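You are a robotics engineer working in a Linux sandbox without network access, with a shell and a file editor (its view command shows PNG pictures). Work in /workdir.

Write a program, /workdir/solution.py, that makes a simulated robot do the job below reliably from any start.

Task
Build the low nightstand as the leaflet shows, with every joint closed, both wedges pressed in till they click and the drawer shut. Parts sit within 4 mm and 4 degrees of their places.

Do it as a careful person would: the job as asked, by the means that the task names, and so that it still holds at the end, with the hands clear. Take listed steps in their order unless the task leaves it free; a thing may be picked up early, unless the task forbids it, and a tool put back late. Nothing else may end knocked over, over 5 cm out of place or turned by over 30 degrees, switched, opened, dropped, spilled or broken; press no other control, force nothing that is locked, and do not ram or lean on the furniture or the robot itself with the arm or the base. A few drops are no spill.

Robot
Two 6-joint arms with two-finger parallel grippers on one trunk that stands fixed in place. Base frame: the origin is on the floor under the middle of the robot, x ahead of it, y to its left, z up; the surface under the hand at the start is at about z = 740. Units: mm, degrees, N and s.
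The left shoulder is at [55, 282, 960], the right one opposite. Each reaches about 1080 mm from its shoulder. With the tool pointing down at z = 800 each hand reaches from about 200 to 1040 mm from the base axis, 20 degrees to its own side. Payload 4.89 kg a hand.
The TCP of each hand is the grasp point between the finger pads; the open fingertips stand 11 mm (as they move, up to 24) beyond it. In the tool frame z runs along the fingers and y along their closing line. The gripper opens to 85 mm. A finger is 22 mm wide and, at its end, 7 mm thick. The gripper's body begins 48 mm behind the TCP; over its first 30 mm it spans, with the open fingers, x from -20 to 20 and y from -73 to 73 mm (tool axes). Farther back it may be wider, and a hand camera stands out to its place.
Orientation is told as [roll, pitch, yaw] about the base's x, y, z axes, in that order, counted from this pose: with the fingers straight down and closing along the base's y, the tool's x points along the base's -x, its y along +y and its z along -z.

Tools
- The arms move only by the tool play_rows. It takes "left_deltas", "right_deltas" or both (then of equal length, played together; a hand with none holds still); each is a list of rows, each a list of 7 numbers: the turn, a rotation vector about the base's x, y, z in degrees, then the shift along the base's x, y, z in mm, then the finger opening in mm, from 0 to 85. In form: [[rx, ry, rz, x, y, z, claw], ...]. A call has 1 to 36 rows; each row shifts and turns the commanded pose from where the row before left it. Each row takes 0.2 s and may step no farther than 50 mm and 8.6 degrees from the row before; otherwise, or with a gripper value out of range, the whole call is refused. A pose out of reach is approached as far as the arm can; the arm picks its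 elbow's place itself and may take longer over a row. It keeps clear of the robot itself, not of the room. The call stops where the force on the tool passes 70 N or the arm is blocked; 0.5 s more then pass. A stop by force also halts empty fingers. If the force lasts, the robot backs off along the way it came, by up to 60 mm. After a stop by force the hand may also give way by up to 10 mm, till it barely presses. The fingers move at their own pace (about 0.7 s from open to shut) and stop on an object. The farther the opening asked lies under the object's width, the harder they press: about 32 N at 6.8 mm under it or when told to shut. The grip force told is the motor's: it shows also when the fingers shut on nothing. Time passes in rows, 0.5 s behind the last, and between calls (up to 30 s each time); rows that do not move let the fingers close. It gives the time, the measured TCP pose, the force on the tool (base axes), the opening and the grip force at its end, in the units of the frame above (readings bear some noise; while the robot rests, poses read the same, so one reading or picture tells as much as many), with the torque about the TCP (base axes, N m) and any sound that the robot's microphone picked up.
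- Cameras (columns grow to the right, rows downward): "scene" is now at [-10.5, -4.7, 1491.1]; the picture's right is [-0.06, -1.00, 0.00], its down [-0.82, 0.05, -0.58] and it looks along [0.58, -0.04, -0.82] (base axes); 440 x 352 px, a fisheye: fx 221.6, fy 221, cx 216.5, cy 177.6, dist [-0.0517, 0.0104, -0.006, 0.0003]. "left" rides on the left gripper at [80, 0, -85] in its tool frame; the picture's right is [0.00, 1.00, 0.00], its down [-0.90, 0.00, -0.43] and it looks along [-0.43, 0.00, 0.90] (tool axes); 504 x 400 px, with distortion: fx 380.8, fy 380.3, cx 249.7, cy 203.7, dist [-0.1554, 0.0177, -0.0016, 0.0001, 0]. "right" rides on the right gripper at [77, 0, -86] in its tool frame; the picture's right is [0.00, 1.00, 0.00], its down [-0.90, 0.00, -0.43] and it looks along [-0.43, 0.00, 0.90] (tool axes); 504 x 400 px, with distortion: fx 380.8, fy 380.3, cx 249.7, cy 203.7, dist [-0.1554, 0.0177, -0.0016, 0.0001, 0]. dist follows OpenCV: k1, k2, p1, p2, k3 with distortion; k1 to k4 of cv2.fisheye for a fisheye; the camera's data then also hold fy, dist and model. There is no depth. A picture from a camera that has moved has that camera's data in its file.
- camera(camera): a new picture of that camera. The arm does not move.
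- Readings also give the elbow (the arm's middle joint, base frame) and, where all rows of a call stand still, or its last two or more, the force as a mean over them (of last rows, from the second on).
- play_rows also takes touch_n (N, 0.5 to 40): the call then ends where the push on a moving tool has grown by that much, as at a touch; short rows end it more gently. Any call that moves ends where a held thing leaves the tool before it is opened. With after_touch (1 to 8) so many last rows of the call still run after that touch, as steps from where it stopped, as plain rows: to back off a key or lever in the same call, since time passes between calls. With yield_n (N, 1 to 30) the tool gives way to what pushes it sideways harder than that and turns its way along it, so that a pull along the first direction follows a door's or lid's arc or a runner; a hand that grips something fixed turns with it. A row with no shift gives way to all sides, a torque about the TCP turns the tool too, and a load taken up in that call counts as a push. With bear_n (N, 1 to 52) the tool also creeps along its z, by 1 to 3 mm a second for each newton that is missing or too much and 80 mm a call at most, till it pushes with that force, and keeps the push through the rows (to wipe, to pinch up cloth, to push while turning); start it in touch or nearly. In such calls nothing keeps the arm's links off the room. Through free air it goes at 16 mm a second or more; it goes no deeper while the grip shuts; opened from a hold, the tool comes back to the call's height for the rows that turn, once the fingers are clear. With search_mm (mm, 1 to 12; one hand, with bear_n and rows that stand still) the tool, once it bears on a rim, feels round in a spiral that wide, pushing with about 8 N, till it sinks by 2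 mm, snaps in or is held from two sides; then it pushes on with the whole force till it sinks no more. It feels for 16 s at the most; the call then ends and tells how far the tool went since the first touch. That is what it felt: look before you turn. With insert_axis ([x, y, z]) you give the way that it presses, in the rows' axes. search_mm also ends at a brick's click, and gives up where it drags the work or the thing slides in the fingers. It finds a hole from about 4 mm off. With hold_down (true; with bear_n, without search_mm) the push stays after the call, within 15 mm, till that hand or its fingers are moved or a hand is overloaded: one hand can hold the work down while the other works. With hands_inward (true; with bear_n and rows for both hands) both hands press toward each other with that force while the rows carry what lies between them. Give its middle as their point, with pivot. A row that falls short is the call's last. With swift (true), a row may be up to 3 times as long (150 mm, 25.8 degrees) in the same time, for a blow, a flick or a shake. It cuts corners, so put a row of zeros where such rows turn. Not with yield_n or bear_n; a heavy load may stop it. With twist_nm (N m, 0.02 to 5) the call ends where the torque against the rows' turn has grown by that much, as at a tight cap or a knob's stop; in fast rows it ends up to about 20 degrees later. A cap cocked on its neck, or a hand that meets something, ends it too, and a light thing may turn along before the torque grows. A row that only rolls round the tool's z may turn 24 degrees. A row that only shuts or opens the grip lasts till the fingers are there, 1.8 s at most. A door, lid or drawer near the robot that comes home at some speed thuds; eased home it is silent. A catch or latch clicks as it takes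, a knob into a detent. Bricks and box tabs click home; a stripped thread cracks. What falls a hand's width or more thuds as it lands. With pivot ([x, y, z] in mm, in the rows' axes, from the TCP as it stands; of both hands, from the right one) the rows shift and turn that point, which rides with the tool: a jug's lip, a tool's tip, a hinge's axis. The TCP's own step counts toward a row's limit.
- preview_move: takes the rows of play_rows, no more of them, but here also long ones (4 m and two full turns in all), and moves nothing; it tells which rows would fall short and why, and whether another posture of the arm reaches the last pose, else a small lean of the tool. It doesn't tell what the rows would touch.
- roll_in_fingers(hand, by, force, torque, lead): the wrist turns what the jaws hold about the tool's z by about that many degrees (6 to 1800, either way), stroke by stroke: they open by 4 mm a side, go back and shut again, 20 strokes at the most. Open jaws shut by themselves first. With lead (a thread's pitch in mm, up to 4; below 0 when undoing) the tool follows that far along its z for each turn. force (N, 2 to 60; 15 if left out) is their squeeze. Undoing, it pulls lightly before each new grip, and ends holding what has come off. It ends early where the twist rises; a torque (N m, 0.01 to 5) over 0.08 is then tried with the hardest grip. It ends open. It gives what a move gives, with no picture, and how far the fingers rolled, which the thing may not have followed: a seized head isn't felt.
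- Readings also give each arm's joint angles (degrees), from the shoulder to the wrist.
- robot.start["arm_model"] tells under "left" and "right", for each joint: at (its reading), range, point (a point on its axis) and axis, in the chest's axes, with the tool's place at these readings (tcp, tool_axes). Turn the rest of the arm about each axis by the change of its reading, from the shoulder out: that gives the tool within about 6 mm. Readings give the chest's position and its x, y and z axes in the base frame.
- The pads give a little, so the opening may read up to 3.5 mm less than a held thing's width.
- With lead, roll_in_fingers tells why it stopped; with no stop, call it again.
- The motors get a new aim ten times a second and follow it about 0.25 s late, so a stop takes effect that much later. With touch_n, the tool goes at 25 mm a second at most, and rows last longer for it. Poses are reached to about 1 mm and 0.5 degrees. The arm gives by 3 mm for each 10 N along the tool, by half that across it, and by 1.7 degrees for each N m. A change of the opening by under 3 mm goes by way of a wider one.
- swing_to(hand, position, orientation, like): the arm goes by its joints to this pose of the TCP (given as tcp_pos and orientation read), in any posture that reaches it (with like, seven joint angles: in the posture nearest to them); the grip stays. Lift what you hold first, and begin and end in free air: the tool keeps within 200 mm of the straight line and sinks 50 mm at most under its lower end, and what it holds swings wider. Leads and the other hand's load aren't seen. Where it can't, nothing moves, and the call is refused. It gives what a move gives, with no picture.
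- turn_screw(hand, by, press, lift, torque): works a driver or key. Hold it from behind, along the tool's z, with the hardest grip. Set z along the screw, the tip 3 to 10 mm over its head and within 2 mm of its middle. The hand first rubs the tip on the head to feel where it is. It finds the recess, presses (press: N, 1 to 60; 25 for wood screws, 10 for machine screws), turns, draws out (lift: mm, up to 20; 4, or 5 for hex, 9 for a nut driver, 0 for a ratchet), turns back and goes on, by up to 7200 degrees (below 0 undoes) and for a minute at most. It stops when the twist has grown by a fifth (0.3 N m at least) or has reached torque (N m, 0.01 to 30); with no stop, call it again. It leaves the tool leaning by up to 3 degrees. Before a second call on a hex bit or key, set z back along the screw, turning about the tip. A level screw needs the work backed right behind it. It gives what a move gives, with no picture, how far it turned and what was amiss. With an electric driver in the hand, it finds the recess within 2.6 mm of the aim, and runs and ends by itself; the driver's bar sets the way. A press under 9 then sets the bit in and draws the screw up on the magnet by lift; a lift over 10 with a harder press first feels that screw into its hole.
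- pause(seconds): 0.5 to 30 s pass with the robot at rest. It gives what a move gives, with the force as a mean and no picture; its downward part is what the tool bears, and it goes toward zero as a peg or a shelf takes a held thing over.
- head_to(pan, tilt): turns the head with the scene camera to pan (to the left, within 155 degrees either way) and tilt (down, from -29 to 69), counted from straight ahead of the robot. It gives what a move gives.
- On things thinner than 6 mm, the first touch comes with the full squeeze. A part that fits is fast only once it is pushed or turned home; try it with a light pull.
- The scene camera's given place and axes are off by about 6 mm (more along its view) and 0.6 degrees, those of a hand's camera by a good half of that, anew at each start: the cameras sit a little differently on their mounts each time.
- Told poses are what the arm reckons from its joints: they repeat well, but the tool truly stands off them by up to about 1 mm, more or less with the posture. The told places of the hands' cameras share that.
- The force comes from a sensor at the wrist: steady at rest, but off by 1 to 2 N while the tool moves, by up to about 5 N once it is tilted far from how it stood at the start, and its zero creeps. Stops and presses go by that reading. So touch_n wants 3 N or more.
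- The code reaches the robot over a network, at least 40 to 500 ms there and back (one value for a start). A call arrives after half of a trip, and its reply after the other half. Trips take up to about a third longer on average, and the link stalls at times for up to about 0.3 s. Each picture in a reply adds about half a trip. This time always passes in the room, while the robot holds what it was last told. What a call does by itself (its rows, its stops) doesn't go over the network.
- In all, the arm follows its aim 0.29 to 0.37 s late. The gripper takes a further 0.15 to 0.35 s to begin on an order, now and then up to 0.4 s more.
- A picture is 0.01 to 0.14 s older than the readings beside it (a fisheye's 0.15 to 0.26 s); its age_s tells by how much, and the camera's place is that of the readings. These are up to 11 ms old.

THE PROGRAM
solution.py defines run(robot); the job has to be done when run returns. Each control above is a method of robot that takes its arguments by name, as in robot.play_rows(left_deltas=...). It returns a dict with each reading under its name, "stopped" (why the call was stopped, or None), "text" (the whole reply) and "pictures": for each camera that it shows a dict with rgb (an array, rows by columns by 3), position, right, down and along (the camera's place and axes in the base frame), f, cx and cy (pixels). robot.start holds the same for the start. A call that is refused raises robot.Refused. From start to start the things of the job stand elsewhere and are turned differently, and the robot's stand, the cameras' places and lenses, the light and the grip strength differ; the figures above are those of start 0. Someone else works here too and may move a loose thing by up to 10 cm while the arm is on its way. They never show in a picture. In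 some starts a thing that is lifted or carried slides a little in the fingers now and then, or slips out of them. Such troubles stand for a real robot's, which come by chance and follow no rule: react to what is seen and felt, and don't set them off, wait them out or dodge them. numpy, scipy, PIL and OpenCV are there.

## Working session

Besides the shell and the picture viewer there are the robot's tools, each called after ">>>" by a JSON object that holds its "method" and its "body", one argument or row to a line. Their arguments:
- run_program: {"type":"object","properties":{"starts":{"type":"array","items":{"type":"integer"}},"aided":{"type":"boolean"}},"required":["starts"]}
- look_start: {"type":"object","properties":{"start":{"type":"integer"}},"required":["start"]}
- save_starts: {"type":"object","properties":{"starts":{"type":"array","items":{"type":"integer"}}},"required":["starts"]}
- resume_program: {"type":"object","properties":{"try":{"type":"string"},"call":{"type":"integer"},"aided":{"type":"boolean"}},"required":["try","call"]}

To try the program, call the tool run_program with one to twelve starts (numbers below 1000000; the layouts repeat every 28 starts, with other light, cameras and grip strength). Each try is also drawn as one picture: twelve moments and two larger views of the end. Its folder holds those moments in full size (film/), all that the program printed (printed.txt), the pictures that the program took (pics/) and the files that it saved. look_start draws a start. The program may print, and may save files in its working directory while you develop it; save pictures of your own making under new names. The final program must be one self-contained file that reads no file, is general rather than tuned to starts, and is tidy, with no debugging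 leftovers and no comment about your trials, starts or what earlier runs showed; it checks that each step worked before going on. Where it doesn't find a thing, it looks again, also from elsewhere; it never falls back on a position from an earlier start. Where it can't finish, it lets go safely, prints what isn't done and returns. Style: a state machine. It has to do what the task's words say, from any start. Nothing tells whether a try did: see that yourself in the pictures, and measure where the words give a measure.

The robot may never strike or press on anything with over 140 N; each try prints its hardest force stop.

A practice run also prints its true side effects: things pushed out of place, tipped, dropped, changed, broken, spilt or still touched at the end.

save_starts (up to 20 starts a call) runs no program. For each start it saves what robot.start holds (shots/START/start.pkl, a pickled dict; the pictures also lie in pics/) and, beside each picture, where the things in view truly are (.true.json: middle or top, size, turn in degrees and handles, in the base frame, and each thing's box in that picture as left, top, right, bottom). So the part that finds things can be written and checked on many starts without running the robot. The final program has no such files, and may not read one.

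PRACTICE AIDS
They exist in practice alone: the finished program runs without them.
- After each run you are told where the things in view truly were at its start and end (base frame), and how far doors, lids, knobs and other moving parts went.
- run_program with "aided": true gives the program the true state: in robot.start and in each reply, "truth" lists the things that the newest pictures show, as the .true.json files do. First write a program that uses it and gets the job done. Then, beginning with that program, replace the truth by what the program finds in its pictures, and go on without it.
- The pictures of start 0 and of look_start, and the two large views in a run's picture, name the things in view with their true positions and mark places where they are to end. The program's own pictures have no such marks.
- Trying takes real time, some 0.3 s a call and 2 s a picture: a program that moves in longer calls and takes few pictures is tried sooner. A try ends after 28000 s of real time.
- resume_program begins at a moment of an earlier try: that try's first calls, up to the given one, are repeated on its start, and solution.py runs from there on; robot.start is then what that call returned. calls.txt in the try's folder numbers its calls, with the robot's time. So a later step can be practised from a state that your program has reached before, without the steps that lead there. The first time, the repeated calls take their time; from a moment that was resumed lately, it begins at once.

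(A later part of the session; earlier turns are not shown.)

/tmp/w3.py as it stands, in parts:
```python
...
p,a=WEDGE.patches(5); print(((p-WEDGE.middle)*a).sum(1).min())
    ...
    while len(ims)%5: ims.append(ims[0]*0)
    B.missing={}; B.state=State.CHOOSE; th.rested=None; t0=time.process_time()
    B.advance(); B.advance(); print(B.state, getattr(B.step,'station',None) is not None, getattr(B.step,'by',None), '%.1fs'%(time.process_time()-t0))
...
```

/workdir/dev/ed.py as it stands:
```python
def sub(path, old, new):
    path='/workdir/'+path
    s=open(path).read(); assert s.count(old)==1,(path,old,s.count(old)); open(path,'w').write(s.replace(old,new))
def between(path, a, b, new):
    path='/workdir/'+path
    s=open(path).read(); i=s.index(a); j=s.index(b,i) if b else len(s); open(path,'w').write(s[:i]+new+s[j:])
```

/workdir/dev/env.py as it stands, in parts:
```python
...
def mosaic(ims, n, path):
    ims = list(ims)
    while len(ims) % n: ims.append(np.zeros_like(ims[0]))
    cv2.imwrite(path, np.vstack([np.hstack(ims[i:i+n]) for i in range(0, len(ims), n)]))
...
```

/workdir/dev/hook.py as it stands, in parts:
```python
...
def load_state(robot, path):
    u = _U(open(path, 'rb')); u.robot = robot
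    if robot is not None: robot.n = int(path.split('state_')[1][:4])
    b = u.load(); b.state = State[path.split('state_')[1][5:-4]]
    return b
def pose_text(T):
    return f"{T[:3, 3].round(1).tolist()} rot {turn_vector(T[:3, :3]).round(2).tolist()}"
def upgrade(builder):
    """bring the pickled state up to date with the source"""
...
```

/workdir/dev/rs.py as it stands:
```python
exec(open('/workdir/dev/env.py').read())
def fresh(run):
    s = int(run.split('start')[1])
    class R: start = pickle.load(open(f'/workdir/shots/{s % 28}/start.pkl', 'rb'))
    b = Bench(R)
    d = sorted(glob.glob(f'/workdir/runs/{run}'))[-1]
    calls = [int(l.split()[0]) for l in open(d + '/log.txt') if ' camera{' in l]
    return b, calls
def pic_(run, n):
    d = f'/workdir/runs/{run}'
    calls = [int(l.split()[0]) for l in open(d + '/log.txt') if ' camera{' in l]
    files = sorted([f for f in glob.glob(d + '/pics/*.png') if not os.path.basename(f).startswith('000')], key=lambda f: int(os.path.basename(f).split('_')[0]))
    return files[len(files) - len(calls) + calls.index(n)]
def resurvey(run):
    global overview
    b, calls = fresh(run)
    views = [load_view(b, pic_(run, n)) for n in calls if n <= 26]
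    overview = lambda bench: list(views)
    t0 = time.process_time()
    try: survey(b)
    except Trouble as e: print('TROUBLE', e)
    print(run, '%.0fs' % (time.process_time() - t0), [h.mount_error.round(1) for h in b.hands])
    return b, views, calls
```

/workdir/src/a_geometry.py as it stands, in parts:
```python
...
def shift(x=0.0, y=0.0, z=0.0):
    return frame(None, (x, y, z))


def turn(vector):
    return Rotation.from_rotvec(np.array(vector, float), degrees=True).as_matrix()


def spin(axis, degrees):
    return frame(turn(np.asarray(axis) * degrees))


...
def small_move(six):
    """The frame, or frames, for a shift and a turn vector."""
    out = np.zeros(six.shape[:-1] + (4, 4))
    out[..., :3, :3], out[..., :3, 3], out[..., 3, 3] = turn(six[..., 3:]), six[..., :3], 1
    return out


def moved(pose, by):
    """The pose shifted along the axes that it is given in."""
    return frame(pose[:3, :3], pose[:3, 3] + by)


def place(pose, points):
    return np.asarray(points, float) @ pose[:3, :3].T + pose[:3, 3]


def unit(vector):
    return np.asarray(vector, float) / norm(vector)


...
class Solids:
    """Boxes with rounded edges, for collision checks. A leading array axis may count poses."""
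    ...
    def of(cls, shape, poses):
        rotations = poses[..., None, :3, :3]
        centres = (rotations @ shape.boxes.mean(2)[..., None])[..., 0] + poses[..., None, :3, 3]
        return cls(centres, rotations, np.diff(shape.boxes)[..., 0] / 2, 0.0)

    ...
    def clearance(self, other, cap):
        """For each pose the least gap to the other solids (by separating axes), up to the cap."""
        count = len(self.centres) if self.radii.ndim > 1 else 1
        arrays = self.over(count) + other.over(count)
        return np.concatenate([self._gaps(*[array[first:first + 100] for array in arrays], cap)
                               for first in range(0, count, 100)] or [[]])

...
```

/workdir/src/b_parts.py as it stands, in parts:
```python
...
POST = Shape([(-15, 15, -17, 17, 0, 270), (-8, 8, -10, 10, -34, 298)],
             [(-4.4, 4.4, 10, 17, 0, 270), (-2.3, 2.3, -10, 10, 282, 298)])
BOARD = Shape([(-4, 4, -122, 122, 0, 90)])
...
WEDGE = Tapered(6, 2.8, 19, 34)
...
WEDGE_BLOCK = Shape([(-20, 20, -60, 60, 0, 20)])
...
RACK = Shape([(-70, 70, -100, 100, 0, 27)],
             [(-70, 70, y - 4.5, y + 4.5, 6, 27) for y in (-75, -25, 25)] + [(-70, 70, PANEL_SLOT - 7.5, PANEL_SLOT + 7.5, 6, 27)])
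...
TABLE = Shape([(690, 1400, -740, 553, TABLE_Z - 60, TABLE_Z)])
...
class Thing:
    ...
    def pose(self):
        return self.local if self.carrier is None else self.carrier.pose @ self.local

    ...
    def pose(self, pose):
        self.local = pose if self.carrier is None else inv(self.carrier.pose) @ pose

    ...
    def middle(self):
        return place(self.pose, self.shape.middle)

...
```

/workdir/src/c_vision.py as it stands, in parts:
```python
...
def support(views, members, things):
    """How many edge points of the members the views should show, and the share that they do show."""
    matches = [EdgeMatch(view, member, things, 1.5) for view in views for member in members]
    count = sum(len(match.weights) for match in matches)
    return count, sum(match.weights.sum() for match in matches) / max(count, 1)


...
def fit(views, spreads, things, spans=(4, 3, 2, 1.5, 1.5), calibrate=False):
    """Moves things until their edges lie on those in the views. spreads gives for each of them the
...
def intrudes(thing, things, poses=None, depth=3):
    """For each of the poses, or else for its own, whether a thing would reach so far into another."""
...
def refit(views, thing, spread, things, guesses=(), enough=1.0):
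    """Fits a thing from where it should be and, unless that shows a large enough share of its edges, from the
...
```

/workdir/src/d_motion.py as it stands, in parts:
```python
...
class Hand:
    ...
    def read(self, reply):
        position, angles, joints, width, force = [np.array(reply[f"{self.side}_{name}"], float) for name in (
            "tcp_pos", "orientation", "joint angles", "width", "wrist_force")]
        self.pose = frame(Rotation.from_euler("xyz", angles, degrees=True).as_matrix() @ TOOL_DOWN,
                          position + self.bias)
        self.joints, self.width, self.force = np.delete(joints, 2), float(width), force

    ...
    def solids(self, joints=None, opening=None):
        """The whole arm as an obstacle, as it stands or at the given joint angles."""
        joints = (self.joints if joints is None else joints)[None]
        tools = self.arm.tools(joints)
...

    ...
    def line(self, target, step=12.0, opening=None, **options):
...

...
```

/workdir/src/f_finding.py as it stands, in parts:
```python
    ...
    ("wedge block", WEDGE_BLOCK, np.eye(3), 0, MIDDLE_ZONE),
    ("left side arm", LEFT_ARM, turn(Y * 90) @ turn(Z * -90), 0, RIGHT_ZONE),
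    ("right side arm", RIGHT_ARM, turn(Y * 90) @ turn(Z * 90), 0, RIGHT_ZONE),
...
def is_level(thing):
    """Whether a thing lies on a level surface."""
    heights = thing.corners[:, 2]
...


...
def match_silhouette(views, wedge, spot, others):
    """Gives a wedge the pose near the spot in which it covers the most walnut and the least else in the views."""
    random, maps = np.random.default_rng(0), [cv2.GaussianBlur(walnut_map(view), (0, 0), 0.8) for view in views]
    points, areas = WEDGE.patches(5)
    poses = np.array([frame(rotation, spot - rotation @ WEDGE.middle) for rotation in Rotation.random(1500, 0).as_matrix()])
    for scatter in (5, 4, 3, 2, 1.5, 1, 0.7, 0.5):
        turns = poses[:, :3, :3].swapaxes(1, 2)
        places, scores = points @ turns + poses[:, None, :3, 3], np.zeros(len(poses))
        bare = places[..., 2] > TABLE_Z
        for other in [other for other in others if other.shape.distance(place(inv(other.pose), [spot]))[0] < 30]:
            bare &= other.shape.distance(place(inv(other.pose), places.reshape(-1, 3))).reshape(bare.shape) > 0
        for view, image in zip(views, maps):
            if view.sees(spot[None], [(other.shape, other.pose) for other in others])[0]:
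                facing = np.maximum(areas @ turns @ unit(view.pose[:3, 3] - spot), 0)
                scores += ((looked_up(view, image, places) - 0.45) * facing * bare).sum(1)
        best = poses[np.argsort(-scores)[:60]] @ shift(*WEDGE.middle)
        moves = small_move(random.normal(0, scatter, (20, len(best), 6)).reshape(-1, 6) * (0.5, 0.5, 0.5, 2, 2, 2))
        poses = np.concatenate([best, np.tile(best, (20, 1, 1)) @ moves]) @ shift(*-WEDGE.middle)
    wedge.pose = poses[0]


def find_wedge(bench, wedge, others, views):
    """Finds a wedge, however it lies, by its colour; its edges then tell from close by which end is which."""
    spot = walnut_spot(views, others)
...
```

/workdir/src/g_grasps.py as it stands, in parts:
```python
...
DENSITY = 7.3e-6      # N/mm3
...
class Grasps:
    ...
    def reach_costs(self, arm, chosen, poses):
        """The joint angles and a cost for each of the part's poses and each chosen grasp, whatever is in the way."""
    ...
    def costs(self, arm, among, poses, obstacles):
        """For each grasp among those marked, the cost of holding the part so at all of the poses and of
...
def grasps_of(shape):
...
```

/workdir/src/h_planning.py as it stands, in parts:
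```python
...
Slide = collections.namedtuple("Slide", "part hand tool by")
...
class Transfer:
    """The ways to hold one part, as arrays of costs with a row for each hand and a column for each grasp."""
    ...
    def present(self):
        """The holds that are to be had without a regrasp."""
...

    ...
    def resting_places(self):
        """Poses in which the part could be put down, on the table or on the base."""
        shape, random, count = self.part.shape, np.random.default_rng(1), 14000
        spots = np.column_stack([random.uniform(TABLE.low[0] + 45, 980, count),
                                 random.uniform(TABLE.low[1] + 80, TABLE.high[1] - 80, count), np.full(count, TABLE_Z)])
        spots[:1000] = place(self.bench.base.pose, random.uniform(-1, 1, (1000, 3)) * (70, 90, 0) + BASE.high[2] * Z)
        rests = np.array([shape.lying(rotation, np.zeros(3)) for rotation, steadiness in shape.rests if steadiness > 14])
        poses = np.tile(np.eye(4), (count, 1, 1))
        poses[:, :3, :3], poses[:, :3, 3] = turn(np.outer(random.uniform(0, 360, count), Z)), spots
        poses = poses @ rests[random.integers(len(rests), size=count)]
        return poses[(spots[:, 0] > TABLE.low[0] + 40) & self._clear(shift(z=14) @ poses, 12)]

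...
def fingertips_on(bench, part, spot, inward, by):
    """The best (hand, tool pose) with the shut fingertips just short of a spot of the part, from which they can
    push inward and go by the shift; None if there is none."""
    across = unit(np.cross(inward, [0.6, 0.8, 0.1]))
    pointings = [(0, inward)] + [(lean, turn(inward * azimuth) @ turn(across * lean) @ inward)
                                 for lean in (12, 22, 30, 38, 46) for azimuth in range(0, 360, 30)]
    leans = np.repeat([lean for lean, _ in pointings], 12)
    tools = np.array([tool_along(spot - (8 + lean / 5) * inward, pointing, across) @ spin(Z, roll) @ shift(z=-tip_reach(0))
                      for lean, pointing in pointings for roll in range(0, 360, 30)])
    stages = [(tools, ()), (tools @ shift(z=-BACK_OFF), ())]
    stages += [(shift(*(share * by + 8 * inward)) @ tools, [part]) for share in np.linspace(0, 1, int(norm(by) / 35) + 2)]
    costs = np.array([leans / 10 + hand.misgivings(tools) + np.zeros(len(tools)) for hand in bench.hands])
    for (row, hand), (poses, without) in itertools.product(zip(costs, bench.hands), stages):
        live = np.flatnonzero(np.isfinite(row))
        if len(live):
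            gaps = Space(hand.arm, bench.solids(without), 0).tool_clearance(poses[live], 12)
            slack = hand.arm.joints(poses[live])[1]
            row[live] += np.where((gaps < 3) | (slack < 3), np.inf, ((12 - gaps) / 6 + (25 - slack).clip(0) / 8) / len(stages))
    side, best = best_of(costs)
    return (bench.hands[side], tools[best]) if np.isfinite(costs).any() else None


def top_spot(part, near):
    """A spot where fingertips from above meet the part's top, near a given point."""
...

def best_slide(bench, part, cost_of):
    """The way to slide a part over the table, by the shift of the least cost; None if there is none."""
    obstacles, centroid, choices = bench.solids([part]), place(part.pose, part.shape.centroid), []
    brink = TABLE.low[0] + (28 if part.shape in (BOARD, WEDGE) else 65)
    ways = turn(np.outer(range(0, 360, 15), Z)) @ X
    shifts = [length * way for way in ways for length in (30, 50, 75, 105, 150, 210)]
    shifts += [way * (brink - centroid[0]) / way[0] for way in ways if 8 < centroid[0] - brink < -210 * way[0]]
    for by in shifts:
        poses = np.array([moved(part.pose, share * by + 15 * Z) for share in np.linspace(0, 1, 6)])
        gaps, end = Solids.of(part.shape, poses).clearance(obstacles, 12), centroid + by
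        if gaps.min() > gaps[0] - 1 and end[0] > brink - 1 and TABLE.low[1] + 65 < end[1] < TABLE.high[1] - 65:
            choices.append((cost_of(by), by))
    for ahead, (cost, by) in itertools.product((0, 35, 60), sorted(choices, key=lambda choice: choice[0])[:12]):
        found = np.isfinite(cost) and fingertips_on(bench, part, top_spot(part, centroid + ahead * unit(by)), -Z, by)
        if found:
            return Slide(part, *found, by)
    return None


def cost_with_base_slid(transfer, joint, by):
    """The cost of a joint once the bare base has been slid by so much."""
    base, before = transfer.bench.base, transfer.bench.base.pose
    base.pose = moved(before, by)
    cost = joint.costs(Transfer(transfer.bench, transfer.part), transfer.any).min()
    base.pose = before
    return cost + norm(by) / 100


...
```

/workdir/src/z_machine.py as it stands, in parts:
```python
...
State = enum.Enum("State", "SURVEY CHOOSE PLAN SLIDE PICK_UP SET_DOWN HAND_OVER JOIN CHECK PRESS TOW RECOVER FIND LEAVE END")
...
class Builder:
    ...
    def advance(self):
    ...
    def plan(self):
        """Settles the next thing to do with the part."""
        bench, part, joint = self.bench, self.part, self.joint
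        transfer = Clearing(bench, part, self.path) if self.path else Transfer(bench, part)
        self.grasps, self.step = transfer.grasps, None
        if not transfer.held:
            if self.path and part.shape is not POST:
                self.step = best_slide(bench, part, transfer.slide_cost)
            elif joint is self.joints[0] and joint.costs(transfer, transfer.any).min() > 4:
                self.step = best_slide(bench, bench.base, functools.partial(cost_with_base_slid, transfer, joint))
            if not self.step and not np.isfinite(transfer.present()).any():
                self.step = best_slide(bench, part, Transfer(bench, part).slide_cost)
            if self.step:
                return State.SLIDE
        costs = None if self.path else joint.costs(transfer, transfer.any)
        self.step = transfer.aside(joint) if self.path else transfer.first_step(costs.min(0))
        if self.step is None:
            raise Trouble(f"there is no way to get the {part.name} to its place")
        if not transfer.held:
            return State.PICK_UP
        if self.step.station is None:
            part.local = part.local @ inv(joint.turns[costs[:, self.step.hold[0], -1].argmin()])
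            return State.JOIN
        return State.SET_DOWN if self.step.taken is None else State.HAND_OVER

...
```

View /tmp/a.png

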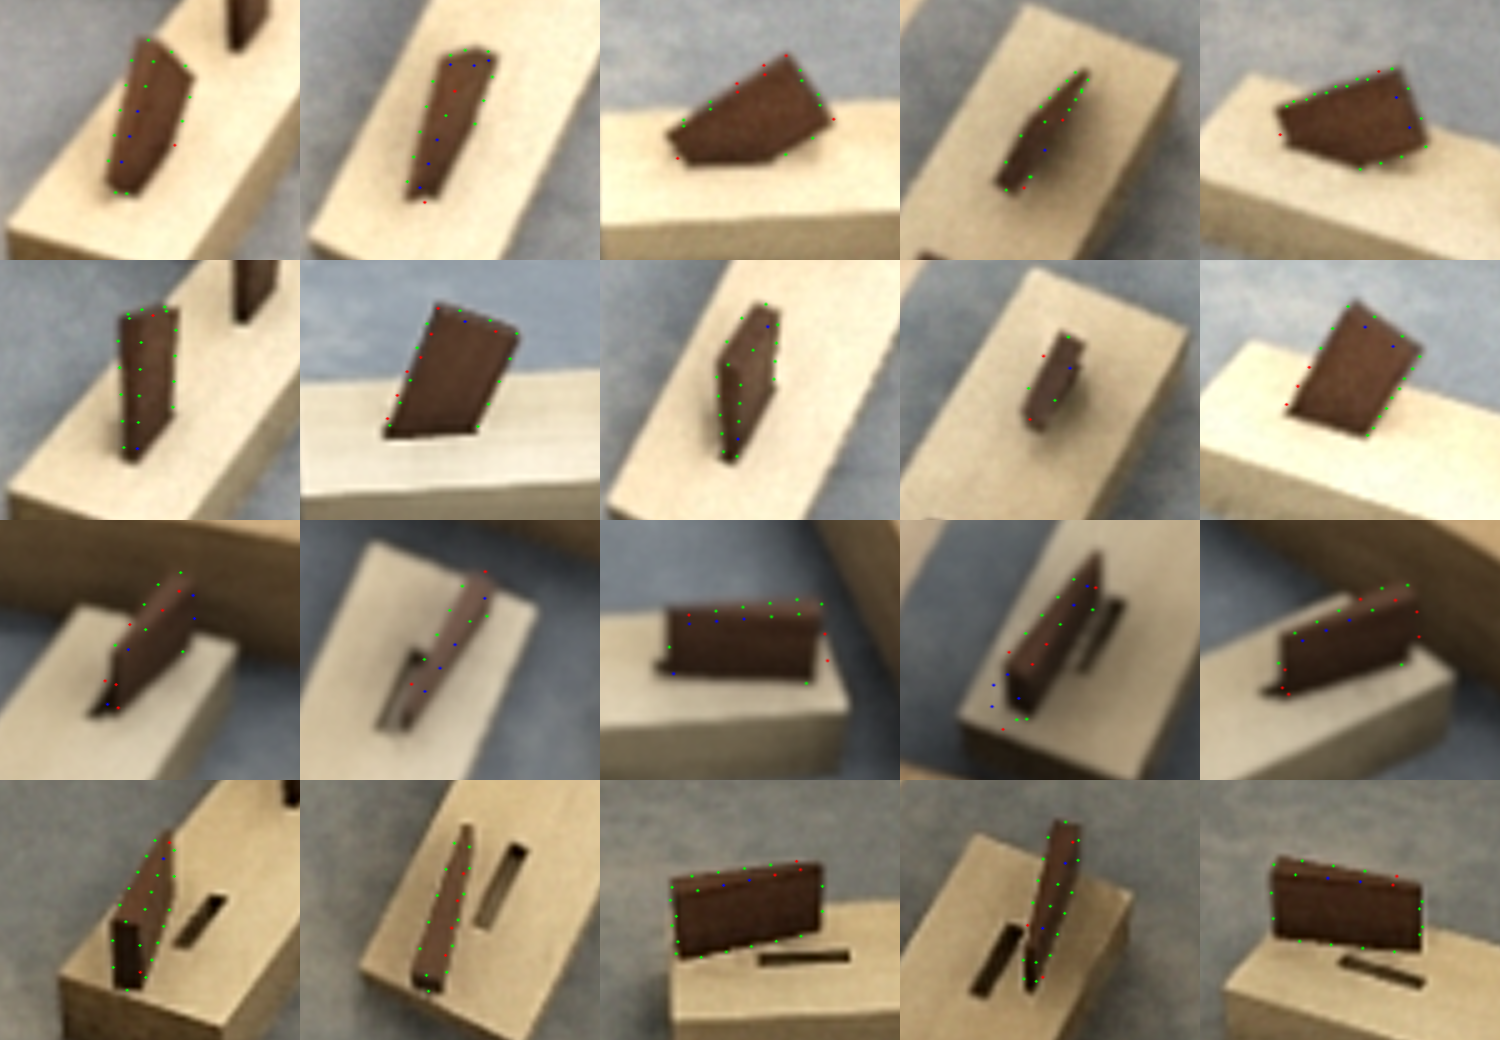

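```bash
cd /workdir; python - <<'E'
exec(open('dev/ed.py').read())
sub('src/f_finding.py','''        wedge.pose = pose
        for _ in range(2):
            fit(views, {wedge: (3, 3, 3, 6, 6, 6)}, bench.things, (3, 2, 1.5, 1.5))
        fits.append((support(views, [wedge], bench.things)[1], wedge.pose))
''','''        wedge.pose = pose
        fits.append((refit(views, wedge, (2, 2, 2, 5, 5, 5), bench.things)[1], wedge.pose))
''')
sub('src/h_planning.py','if steadiness > 14])','if steadiness > (9 if shape is WEDGE else 14)])')
exec(open('dev/env.py').read())
for s in ('WEDGE','BOARD','POST','LEFT_ARM','PANEL','DRAWER'): print(s,[(r[2].round(2).tolist(),round(float(k),1)) for r,k in globals()[s].rests])
E
python /tmp/w3.py &
cat > /tmp/p.py <<'E'
exec(open('/workdir/dev/rs.py').read())
import re
for run in ('039_start4','039_start6','039_start7','039_start9'):
    f=sorted(glob.glob(f'/workdir/runs/{run}/state_*CHOOSE.pkl'))[-1]
    B=load_state(None,f); b=B.bench
    B.advance(); p=B.part
    print(run,f[-22:],B.state,p.name,p.middle.round(),'axes',p.pose[:3,:3].T.round(2).tolist(),'base',pose_text(b.base.pose), B.path is not None)
    tr=Transfer(b,p); print(' present',np.isfinite(tr.present()).sum(1), 'wanted', np.isfinite(B.joint.costs(tr,tr.any).min(0)).sum(1))
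E
python /tmp/p.py; wait; grep -E "^##|^!!|FOUND|STEP" runs/039_start9/log.txt | tail -22 | cut -c1-150
```

```text
WEDGE [([1.0, 0.0, 0.05], 58.1), ([-1.0, 0.0, 0.05], 58.1), ([0.0, 1.0, 0.0], 13.6), ([-0.0, -1.0, 0.0], 13.6), ([-0.0, 0.0, -1.0], 9.4), ([0.0, 0.0, 1.0], 4.2)]
BOARD [([1.0, 0.0, 0.0], 84.9), ([-1.0, 0.0, 0.0], 84.9), ([0.0, 0.0, 1.0], 5.1), ([-0.0, 0.0, -1.0], 5.1)]
POST [([1.0, 0.0, 0.0], 47.2), ([-1.0, 0.0, 0.0], 47.2), ([0.0, 1.0, 0.0], 42.8), ([-0.0, -1.0, 0.0], 40.1)]
LEFT_ARM [([-0.0, -1.0, 0.0], 73.2), ([0.0, 1.0, -0.08], 36.1), ([-0.0, 0.0, -1.0], 16.8), ([0.0, 0.0, 1.0], 15.8), ([1.0, 0.0, 0.0], 6.9), ([-0.92, 0.13, 0.38], 5.6)]
PANEL [([0.0, 0.0, 1.0], 86.5), ([-0.0, 0.0, -1.0], 86.5)]
DRAWER [([0.0, 0.0, 1.0], 62.2), ([-0.24, 0.0, -0.97], 49.5), ([1.0, 0.0, 0.0], 27.8), ([-0.19, 0.98, -0.0], 13.9), ([-0.19, -0.98, -0.0], 13.9), ([-1.0, 0.0, 0.0], 6.8)]
039_start4 /state_0274_CHOOSE.pkl State.PLAN back board [1120. -330.  744.] axes [[0.0, 0.0, 1.0], [0.41, 0.91, -0.0], [-0.91, 0.41, 0.0]] base [814.1, -309.5, 740.0] rot [0.0, 0.0, -84.89] False
 present [0 0] wanted [ 0 24]
039_start6 /state_0143_CHOOSE.pkl State.PLAN post [1079. -194.  755.] axes [[-0.0, -0.0, 1.0], [-1.0, -0.02, -0.0], [0.02, -1.0, -0.0]] base [926.3, -94.1, 740.0] rot [0.0, 0.0, -1.67] False
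 present [0 0] wanted [ 0 51]
039_start7 /state_0240_CHOOSE.pkl State.PLAN post [1000.  -86.  755.] axes [[-0.0, -0.0, 1.0], [0.82, 0.57, 0.0], [-0.57, 0.82, -0.0]] base [880.3, -299.5, 740.0] rot [-0.0, -0.0, -23.45] False
 present [0 0] wanted [ 0 79]
039_start9 /state_0599_CHOOSE.pkl State.PLAN top panel [892.  27. 768.] axes [[0.0, 0.98, 0.18], [-1.0, 0.0, -0.0], [-0.0, -0.18, 0.98]] base [814.8, -311.7, 740.0] rot [0.0, 0.01, -84.62] False
 present [0 0] wanted [448   0]
36.175999999999995
[755.53 -87.4  771.02]
039_start1 [755.3 -86.  767.5] z [ 0.09 -0.84  0.54] x [-0.97  0.05  0.25] (94, np.float64(0.7164056899452029)) 5.0s
State.PICK_UP True None 6.2s
[755.39 -84.87 774.32]
039_start11 [756.3 -84.4 770.7] z [-0.11  0.38 -0.92] x [ 0.98 -0.11 -0.16] (75, np.float64(0.6888844867333663)) 4.8s
State.PICK_UP True None 8.0s
[ 744.86 -151.83  770.84]
039_start3 [ 745.5 -150.8  767.9] z [-0.12 -0.98  0.18] x [ 0.99 -0.13 -0.  ] (88, np.float64(0.5662023739611172)) 5.0s
State.PICK_UP True None 10.4s
[757.9  -65.98 771.58]
039_start0 [759.3 -68.9 769.7] z [-0.21  0.98  0.  ] x [0.98 0.21 0.02] (104, np.float64(0.8068323961027487)) 5.1s
State.PICK_UP False None 1.3s
## 546 SLIDE top panel t=1780
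   STEP SLIDE top panel [-25.  43.   0.] [ 0.37 -0.04 -0.93] 4.6s
## 555 SLIDE top panel t=1811
!! TROUBLE 563 PLAN there is no way to get the top panel to its place
## 563 FIND top panel t=1831
   FOUND base [ 816. -312.  759.] mine-true [-0.2, -0.7, -0.0] tilt 0 5.5s
## 567 FIND top panel t=1854
   FOUND top panel [892.  27. 768.] mine-true [-1.0, -1.2, 1.0] tilt 170 2.4s
## 575 FIND top panel t=1883
!! TROUBLE 575 PLAN there is no way to get the top panel to its place
## 576 FIND top panel t=1894
   FOUND base [ 816. -312.  759.] mine-true [-0.4, -0.7, -0.0] tilt 0 3.9s
## 580 FIND top panel t=1903
   FOUND top panel [892.  27. 768.] mine-true [-1.2, -1.1, 0.8] tilt 170 1.7s
## 587 FIND top panel t=1923
!! TROUBLE 587 PLAN there is no way to get the top panel to its place
## 587 FIND top panel t=1923
   FOUND base [ 815. -312.  759.] mine-true [-1.2, -0.7, -0.0] tilt 0 5.1s
## 591 FIND top panel t=1944
   FOUND top panel [892.  27. 768.] mine-true [-1.1, -1.2, 0.9] tilt 170 2.0s
## 599 FIND top panel t=1968
!! TROUBLE 599 PLAN there is no way to get the top panel to its place
```

```bash
cd /workdir; python - <<'E'
exec(open('dev/ed.py').read())
between('src/f_finding.py','''    fits = []
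    for pose in (wedge.pose''','''    share, wedge.pose = max(''','''    fits, moves = [], np.random.default_rng(0).normal(0, (1, 1, 1, 5, 5, 5), (12, 6)) * np.linspace(0, 2, 12)[:, None]
    for pose in wedge.pose @ shift(*WEDGE.middle) @ np.concatenate([small_move(moves), small_move(moves) @ spin(X, 180)]):
        wedge.pose = pose @ shift(*-WEDGE.middle)
        fit(views, {wedge: (3, 3, 3, 8, 8, 8)}, bench.things, (4, 3, 2, 1.5, 1.5))
        fits.append((support(views, [wedge], bench.things)[1], wedge.pose))
''')
E
sed -i 's/^    B.missing={}/    continue\n    B.missing={}/' /tmp/w3.py; python /tmp/w3.py &
cat > /tmp/p.py <<'E'
exec(open('/workdir/dev/rs.py').read())
import matplotlib; matplotlib.use('Agg'); import matplotlib.pyplot as plt
E
cat > /tmp/p.py <<'E'
exec(open('/workdir/dev/rs.py').read())
ims=[]
_f=fingertips_on
def fingertips_on(bench, part, spot, inward, by):
    r=_f(bench,part,spot,inward,by); z=_f(bench,part,spot,inward,by*0.01)
    print('    spot',spot.round(),'by',by.round(),r is not None, z is not None); return r
for run in ('039_start4','039_start6','039_start7','039_start9'):
    f=sorted(glob.glob(f'/workdir/runs/{run}/state_*CHOOSE.pkl'))[-1]
    B=load_state(None,f); b=B.bench
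    B.advance(); p=B.part
    im=np.full((620,1000,3),255,np.uint8)
    for t in b.things:
        for box in t.shape.boxes:
            c=place(t.pose,list(itertools.product(*box))); q=np.c_[400-c[:,1],1270-c[:,0]].astype(np.int32)
            cv2.polylines(im,[cv2.convexHull(q)],True,(0,0,255) if t is p else (0,0,0))
    cv2.line(im,(0,580),(1000,580),(255,0,0)); cv2.line(im,(500,95),(1000,95),(255,0,0)); ims.append(im)
    print(run)
    if run[-1]!='9': print(best_slide(b,p,Transfer(b,p).slide_cost) is not None)
mosaic(ims,2,'/tmp/b.png')
E
python /tmp/p.py | awk '!/spot/ || NR%3==0'; wait
```

```text
039_start4
    spot [1120. -330.  748.] by [-203.   54.    0.] False False
    spot [1120. -330.  748.] by [-182. -105.    0.] False False
    spot [1120. -330.  748.] by [-148. -148.    0.] False False
    spot [1120. -330.  748.] by [-130.   75.    0.] False False
    spot [1086. -321.  748.] by [-203.   54.    0.] False False
    spot [1090. -348.  748.] by [-182. -105.    0.] False False
    spot [1096. -355.  748.] by [-148. -148.    0.] False False
    spot [1090. -313.  748.] by [-130.   75.    0.] False False
    spot [1086. -324.  748.] by [-203.   54.    0.] False False
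    spot [1071. -360.  748.] by [-182. -105.    0.] False False
    spot [1078. -373.  748.] by [-148. -148.    0.] False False
    spot [1092. -309.  748.] by [-130.   75.    0.] False False
False
039_start6
False
039_start7
False
039_start9
36.175999999999995
[755.53 -87.4  771.02]
039_start1 [755.2 -85.8 767.4] z [ 0.09 -0.83  0.55] x [-0.97  0.05  0.23] (94, np.float64(0.7264127247732731)) 5.8s
[755.39 -84.87 774.32]
039_start11 [754.8 -83.6 769.8] z [ 0.19 -0.38  0.91] x [ 0.98  0.06 -0.18] (85, np.float64(0.7278205914091224)) 5.9s
[ 744.86 -151.83  770.84]
039_start3 [ 745.5 -151.   767.7] z [-0.11 -0.98  0.14] x [ 0.99 -0.11  0.  ] (81, np.float64(0.4303841164969667)) 5.8s
[757.9  -65.98 771.58]
039_start0 [759.2 -68.9 769.8] z [-0.2   0.98 -0.01] x [0.98 0.2  0.02] (104, np.float64(0.7352651298234101)) 5.6s
```

View /tmp/b.png

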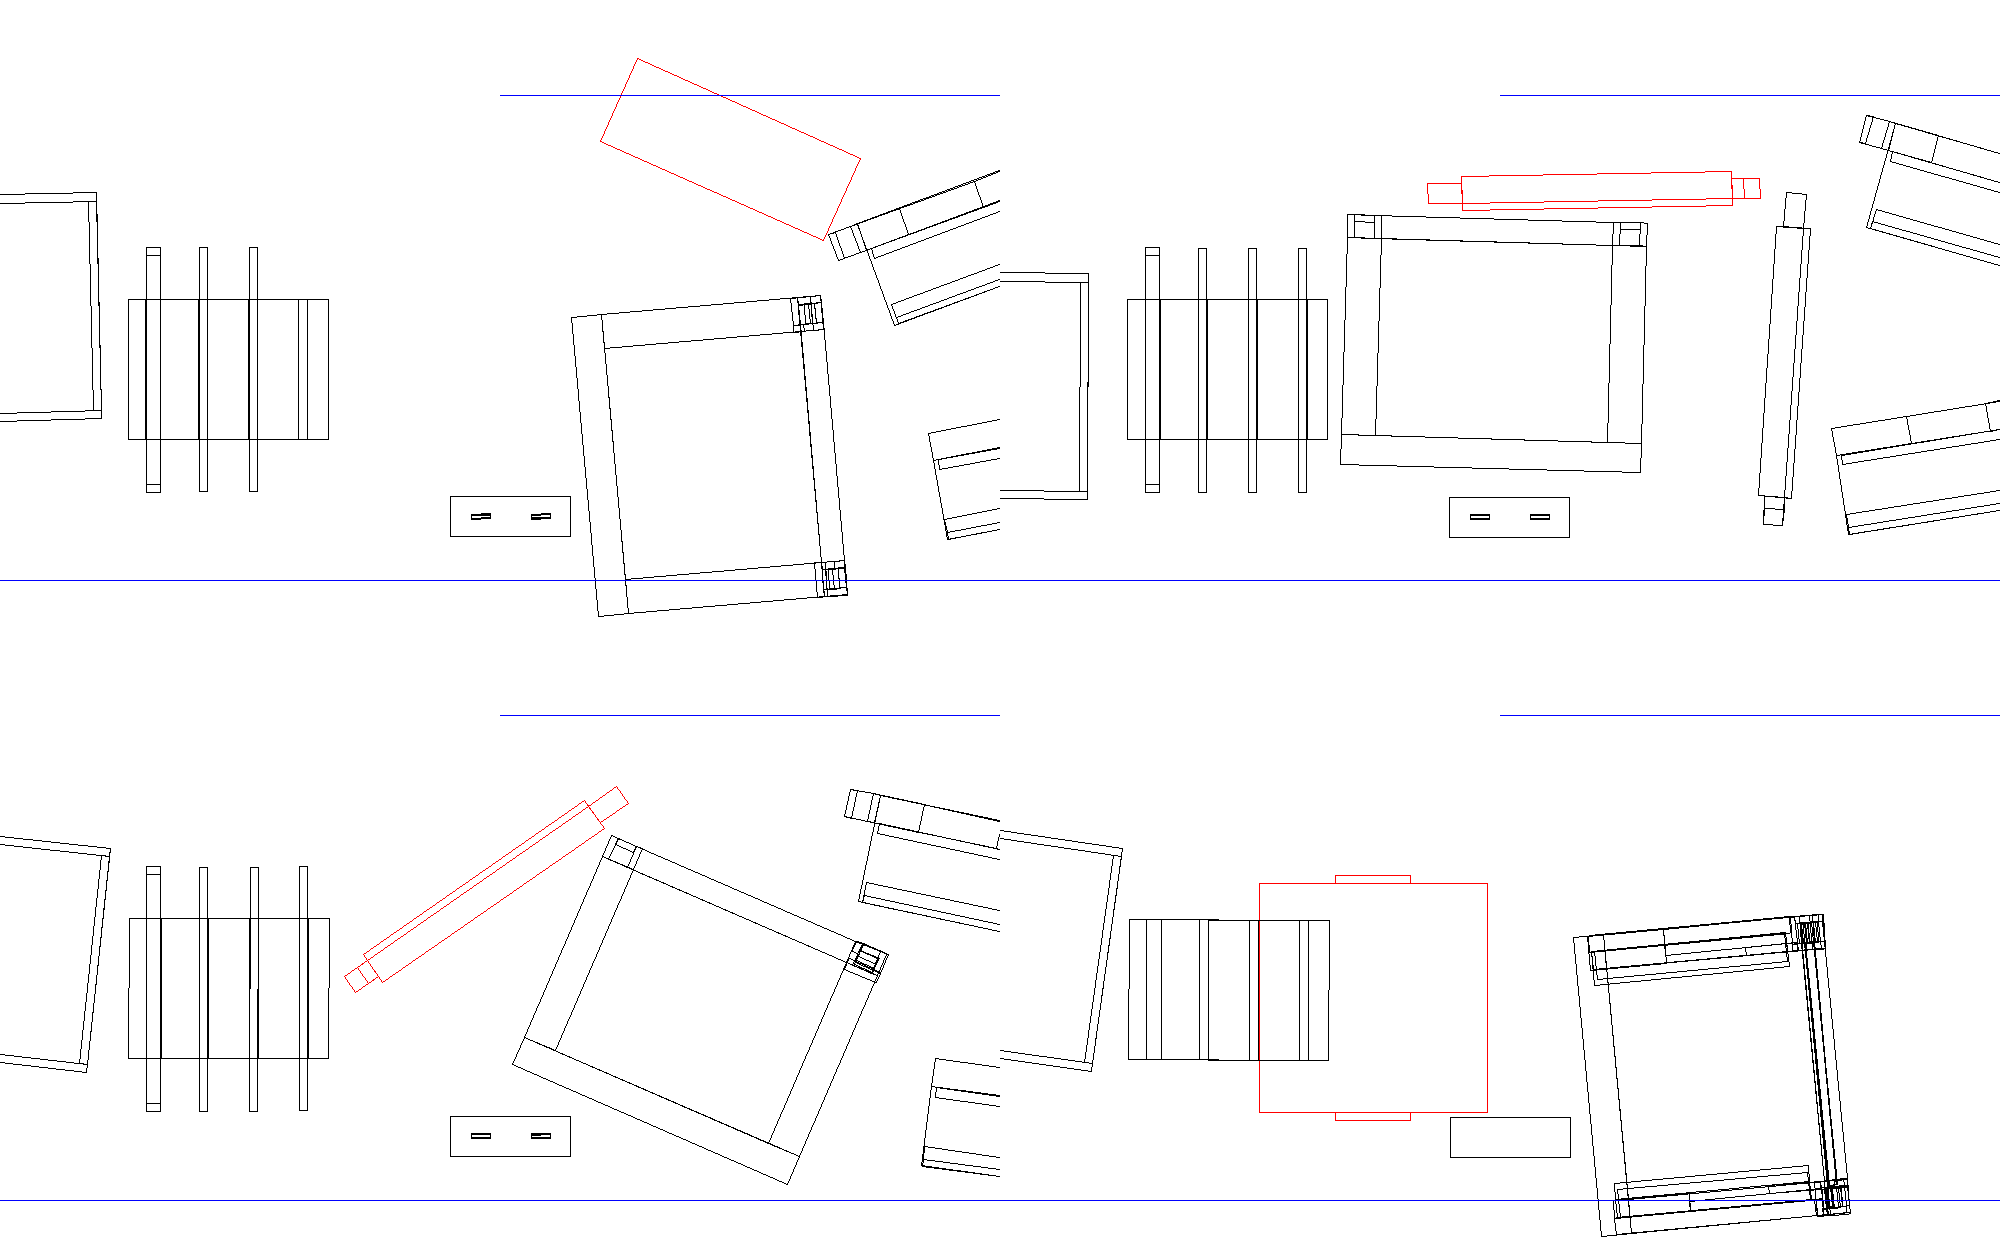

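```bash
cd /workdir; python - <<'E'
exec(open('dev/ed.py').read())
sub('src/h_planning.py','def fingertips_on(bench, part, spot, inward, by):','def fingertips_on(bench, part, spot, inward, by, leans=(12, 22, 30, 38, 46)):')
sub('src/h_planning.py','for lean in (12, 22, 30, 38, 46) for azimuth in range(0, 360, 30)]','for lean in leans for azimuth in range(0, 360, 30)]')
between('src/h_planning.py','def best_slide(','def cost_with_base_slid','''def slide_shifts(part):
    """Shifts that leave a part lying on the table; a thin one may stand out over the edge."""
    centroid, ways = place(part.pose, part.shape.centroid), turn(np.outer(range(0, 360, 15), Z)) @ X
    brink = TABLE.low[0] + (28 if part.shape in (BOARD, WEDGE) else 65)
    shifts = [length * way for way in ways for length in (30, 50, 75, 105, 150, 210)]
    shifts += [way * (brink - centroid[0]) / way[0] for way in ways if 8 < centroid[0] - brink < -210 * way[0]]
    return [by for by in shifts if (centroid + by)[0] > brink - 1 and TABLE.low[1] + 65 < (centroid + by)[1] < TABLE.high[1] - 65]


def sliding_gaps(part, start, end, obstacles):
    """The room beside a part on its way from one shift to another."""
    poses = np.array([moved(part.pose, by + 15 * Z) for by in np.linspace(start, end, 6)])
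    return Solids.of(part.shape, poses).clearance(obstacles, 12)


def best_slide(bench, part, cost_of):
    """The way to slide a part over the table, by the shift of the least cost; None if there is none."""
    obstacles, centroid, choices = bench.solids([part]), place(part.pose, part.shape.centroid), []
    for by in slide_shifts(part):
        gaps = sliding_gaps(part, 0 * by, by, obstacles)
        if gaps.min() > gaps[0] - 1:
            choices.append((cost_of(by), by))
    for ahead, (cost, by) in itertools.product((0, 35, 60), sorted(choices, key=lambda choice: choice[0])[:12]):
        found = np.isfinite(cost) and fingertips_on(bench, part, top_spot(part, centroid + ahead * unit(by)), -Z, by)
        if found:
            return Slide(part, *found, by)
    return None


def best_drag(bench, part, cost_of):
    """A slide for a part that is hemmed in or far off: from any spot of it, brushing its neighbours or over
    what it leans on, and perhaps only the first of two legs. None if there is none."""
    props = [] if is_level(part) else [thing for thing in bench.things if thing.shape in (RACK, WEDGE_BLOCK)
                                       and intrudes(part, [thing], depth=-0.9)[0]]
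    obstacles, centroid, here = bench.solids([part, *props]), place(part.pose, part.shape.centroid), np.zeros(3)
    least = min(sliding_gaps(part, here, here, obstacles)[0] - 1, -2)

    def is_free(start, end):
        return sliding_gaps(part, start, end, obstacles).min() > least

    goals = sorted([(cost_of(by), *by) for by in slide_shifts(part) if is_free(by, by)])
    legs, choices = sorted([by for by in slide_shifts(part) if is_free(here, by)], key=norm), []
    for cost, *goal in [goal for goal in goals if np.isfinite(goal[0])]:
        if is_free(here, goal):
            choices.append((cost, np.array(goal)))
        elif len(choices) < 12:
            choices += [(cost + 2, leg) for leg in legs if is_free(leg, goal)][:1]
    nears = sorted(centroid + 0.7 * (part.corners - centroid), key=lambda near: near[0])
    spots = np.unique([top_spot(part, near).round(-1) for near in [centroid, *nears[::len(nears) // 8]]], axis=0)
    for (_, by), spot in itertools.product(sorted(choices, key=lambda choice: choice[0])[:10], spots[:4]):
        found = fingertips_on(bench, part, top_spot(part, spot), -Z, by, (22, 38, 48, 56, 64))
        if found:
            return Slide(part, *found, by)
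    return None


''')
sub('src/z_machine.py','''                self.step = best_slide(bench, part, Transfer(bench, part).slide_cost)
''','''                cost_of = Transfer(bench, part).slide_cost
                self.step = best_slide(bench, part, cost_of) or best_drag(bench, part, cost_of)
''')
E
cat > /tmp/p.py <<'E'
exec(open('/workdir/dev/rs.py').read())
for run in sys.argv[1:]:
    f=sorted(glob.glob(f'/workdir/runs/{run}/state_*CHOOSE.pkl'))[-1]
    B=load_state(None,f); b=B.bench; upgrade(B)
    for k in range(4):
        t0=time.process_time(); B.state=State.CHOOSE
        B.advance(); p=B.part; B.advance()
        print(run,B.state,p.name,p.middle.round(),'%.0fs'%(time.process_time()-t0), (B.step.by.round(), B.step.hand.side, B.step.tool[:3,3].round(), B.step.tool[:3,2]) if B.state is State.SLIDE else '',flush=True)
        if B.state is not State.SLIDE: break
        p.pose=moved(p.pose,B.step.by)
E
python /tmp/p.py 039_start4 039_start7 & python /tmp/p.py 039_start6 039_start9; wait
```

```text
039_start6 State.SLIDE post [1079. -194.  755.] 3s (array([ -8., -29.,   0.]), 'right', array([1061., -308.,  804.]), array([ 0.61, -0.07, -0.79]))
PLAN: there is no way to get the post to its place
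039_start6 State.RECOVER post [1071. -223.  755.] 2s 
039_start9 State.SLIDE top panel [892.  27. 768.] 12s (array([35., 35.,  0.]), 'left', array([810.,   0., 803.]), array([ 0.,  0., -1.]))
039_start9 State.SLIDE top panel [927.  62. 768.] 4s (array([-30.,   0.,   0.]), 'left', array([922.,  63., 809.]), array([ 0.21, -0.02, -0.98]))
PLAN: there is no way to get the back board to its place
039_start4 State.RECOVER back board [1120. -330.  744.] 31s 
039_start9 State.SLIDE top panel [897.  62. 768.] 12s (array([-142.,    0.,    0.]), 'left', array([810.,  40., 803.]), array([ 0.,  0., -1.]))
039_start9 State.PICK_UP top panel [755.  62. 768.] 1s 
039_start7 State.SLIDE post [1000.  -86.  755.] 2s (array([-26.,  15.,   0.]), 'right', array([922.,   6., 804.]), array([ 0.34,  0.15, -0.93]))
PLAN: there is no way to get the post to its place
039_start7 State.RECOVER post [974. -71. 755.] 2s 
```

```bash
cd /workdir; cat > /tmp/p2.py <<'E'
exec(open('/workdir/dev/rs.py').read())
f=sorted(glob.glob(f'/workdir/runs/039_start7/state_*CHOOSE.pkl'))[-1]
B=load_state(None,f); b=B.bench; upgrade(B); B.advance(); p=B.part; p0=p.pose
print(p0[:3,:3].round(2))
g=grasps_of(POST)
for by in ([-26,15,0],[-40,10,0],[-60,0,0],[-80,0,0]):
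    p.pose=moved(p0,np.array(by,float)); tr=Transfer(b,p); h=tr.present()
    free=Transfer(b,p); free.obstacles=Solids.of(TABLE,np.eye(4))
    print(by,np.isfinite(h).sum(1),h.min(), np.isfinite(free.present()).sum(1), [np.isfinite(g.reach_costs(hd.arm,np.arange(len(g.poses)),np.array([p.pose]))[1]).sum() for hd in b.hands], sliding_gaps(p,np.zeros(3),np.zeros(3),b.solids([p]))[0])
print(np.unique(g.poses[:,2,3].round()), len(g.poses), [ (np.unique(g.widths))], POST.centroid, DENSITY*POST.volume)
E
python /tmp/p2.py; grep -E "INJECT" runs/039_start{4,5,6,7,8,9,10}/log.txt; grep -E "^##|^!!|FOUND|STEP|FIT" runs/039_start5/log.txt | tail -22 | cut -c1-150;  grep -E "^##|^!!|FOUND|STEP|FIT" runs/039_start10/log.txt | tail -9 | cut -c1-150; grep -E "^##|^!!|FOUND|STEP|FIT" runs/039_start0/log.txt | tail -7 | cut -c1-150
```

```text
[[-0.    0.82 -0.57]
 [-0.    0.57  0.82]
 [ 1.    0.   -0.  ]]
[-26, 15, 0] [0 0] inf [19  0] [np.int64(61), np.int64(242)] 0.32100441602431573
[-40, 10, 0] [0 0] inf [24  0] [np.int64(79), np.int64(382)] -9.16154475026435
[-60, 0, 0] [ 0 10] 3.0435745346025183 [33 12] [np.int64(100), np.int64(550)] -16.030412917280586
[-80, 0, 0] [ 8 62] 1.66039330409735 [46 70] [np.int64(148), np.int64(750)] -16.030332757736748
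[ 49.  51.  54.  57.  61.  63.  65.  66.  68.  69.  71.  73.  75.  77.  78.  80.  81.  83.  85.  87.  89.  90.  92.  93.  95.  97.  99. 101. 102. 104. 105. 107. 109. 111. 113. 114. 116. 117. 119. 121. 123. 125. 126.
 128. 129. 131. 133. 135. 137. 138. 140. 141. 143. 145. 147. 149. 150. 152. 153. 155. 157. 159. 161. 162. 164. 165. 167. 169. 171. 173. 174. 176. 177. 179. 181. 183. 185. 186. 188. 189. 191. 193. 195. 197. 198. 200.
 201. 203. 205. 209. 212. 215. 217.] 2456 [array([30., 34.])] [ -0.    -0.81 133.03] 2.0230928
runs/039_start4/log.txt:!! INJECT 199 ('lowest back board', 'JOIN', 0.4) [ 982. -262. 1035.]
runs/039_start5/log.txt:!! INJECT 252 ('middle back board', 'JOIN', 0.5) [ 965. -260.  995.]
runs/039_start6/log.txt:!! INJECT 52 ('right post', 'JOIN', 0.6) [ 991. -208.  987.]
runs/039_start7/log.txt:!! INJECT 164 ('left post', 'JOIN', 0.5) [1031. -124.  934.]
runs/039_start8/log.txt:!! INJECT 444 ('right side arm', 'JOIN', 0.3) [ 798. -541. 1027.]
runs/039_start9/log.txt:!! INJECT 253 ('top back board', 'PICK_UP', 1.0) [899. 196. 831.]
runs/039_start9/log.txt:!! INJECT 317 ('left side arm', 'SET_DOWN', 0.6) [ 802. -626.  806.]
runs/039_start9/log.txt:!! INJECT 494 ('top panel', 'JOIN', 0.15) [940. 166. 966.]
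runs/039_start10/log.txt:!! INJECT 125 ('left post', 'HAND_OVER', 0.7) [ 954. -140.  953.]
runs/039_start10/log.txt:!! INJECT 369 ('left side arm', 'JOIN', 0.4) [ 913. -552. 1216.]
!! INJECT 252 ('middle back board', 'JOIN', 0.5) [ 965. -260.  995.]
!! TROUBLE 254 JOIN the back board slipped out of the right hand
## 254 FIND middle back board t=749
   FIT back board 3 n=36 share=0.84 moved [-1.  31.8  0.  -0.   0.   2.2] mine-true [-2.0, -18.2, -0.0] tilt 0
   FOUND back board [898. 179. 791.] mine-true [-2.0, -18.2, -0.0] tilt 0 1.5s
## 262 FIND middle back board t=768
   STEP SLIDE back board [-25. -43.   0.] [ 0.19  0.08 -0.98] 17.8s
## 262 SLIDE middle back board t=768
   FIT back board 1 n=249 share=0.11 moved [ 0.2  0.4  0.  -0.   0.   0.2] mine-true [-1.8, -17.8, -0.0] tilt 0
!! TROUBLE 265 SLIDE the back board is not where it was
## 265 FIND middle back board t=795
   FIT back board 3 n=373 share=0.20 moved [ 1.   2.6  0.   0.  -0.   0.8] mine-true [-1.0, -15.7, -0.0] tilt 0
!! TROUBLE 303 FIND the back board is not where it was
## 303 FIND middle back board t=898
   FIT back board 3 n=349 share=0.20 moved [ 1.   3.5  0.   0.  -0.   2. ] mine-true [-1.0, -14.7, -0.0] tilt 0
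!! TROUBLE 341 FIND the back board is not where it was
## 341 FIND middle back board t=1025
   FIT back board 3 n=349 share=0.21 moved [ 1.   3.4  0.   0.  -0.   2. ] mine-true [-1.0, -14.9, -0.0] tilt 0
!! TROUBLE 379 FIND the back board is not where it was
## 379 FIND middle back board t=1158
   FIT back board 3 n=349 share=0.20 moved [ 0.8  3.5  0.   0.  -0.   2.1] mine-true [-1.3, -14.8, -0.0] tilt 0
!! TROUBLE 417 FIND the back board is not where it was
## 372 FIND left side arm t=1273
   FIT left side arm 3 n=1146 share=0.14 moved [99.9 65.3  0.  -0.   0.  18.1] mine-true [-113.3, 12.9, 0.0] tilt 90
!! TROUBLE 406 FIND the left side arm is not where it was
## 406 FIND left side arm t=1381
   FIT left side arm 3 n=1038 share=0.14 moved [89.1 49.5 -0.  -0.  -0.  16.9] mine-true [-124.1, -2.9, 0.0] tilt 90
!! TROUBLE 440 FIND the left side arm is not where it was
## 440 FIND left side arm t=1516
   FIT left side arm 3 n=1012 share=0.15 moved [91.5 66.4 -0.  -0.  -0.  17.8] mine-true [-121.7, 14.0, 0.0] tilt 90
!! TROUBLE 474 FIND the left side arm is not where it was
!! TROUBLE 511 JOIN the drawer slipped out of the left hand
## 512 FIND drawer t=1568
   FIT drawer 3 n=1725 share=0.19 moved [ 24.3 -25.4   0.    0.    0.    7.2] mine-true [2.1, 29.6, -17.2] tilt 10
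!! TROUBLE 540 FIND the drawer is not where it was
## 540 FIND drawer t=1650
   FIT drawer 3 n=1911 share=0.11 moved [ 0.8 -0.6 -0.  -0.  -0.   0.1] mine-true [-21.5, 54.3, -17.3] tilt 10
!! TROUBLE 568 FIND the drawer is not where it was
```

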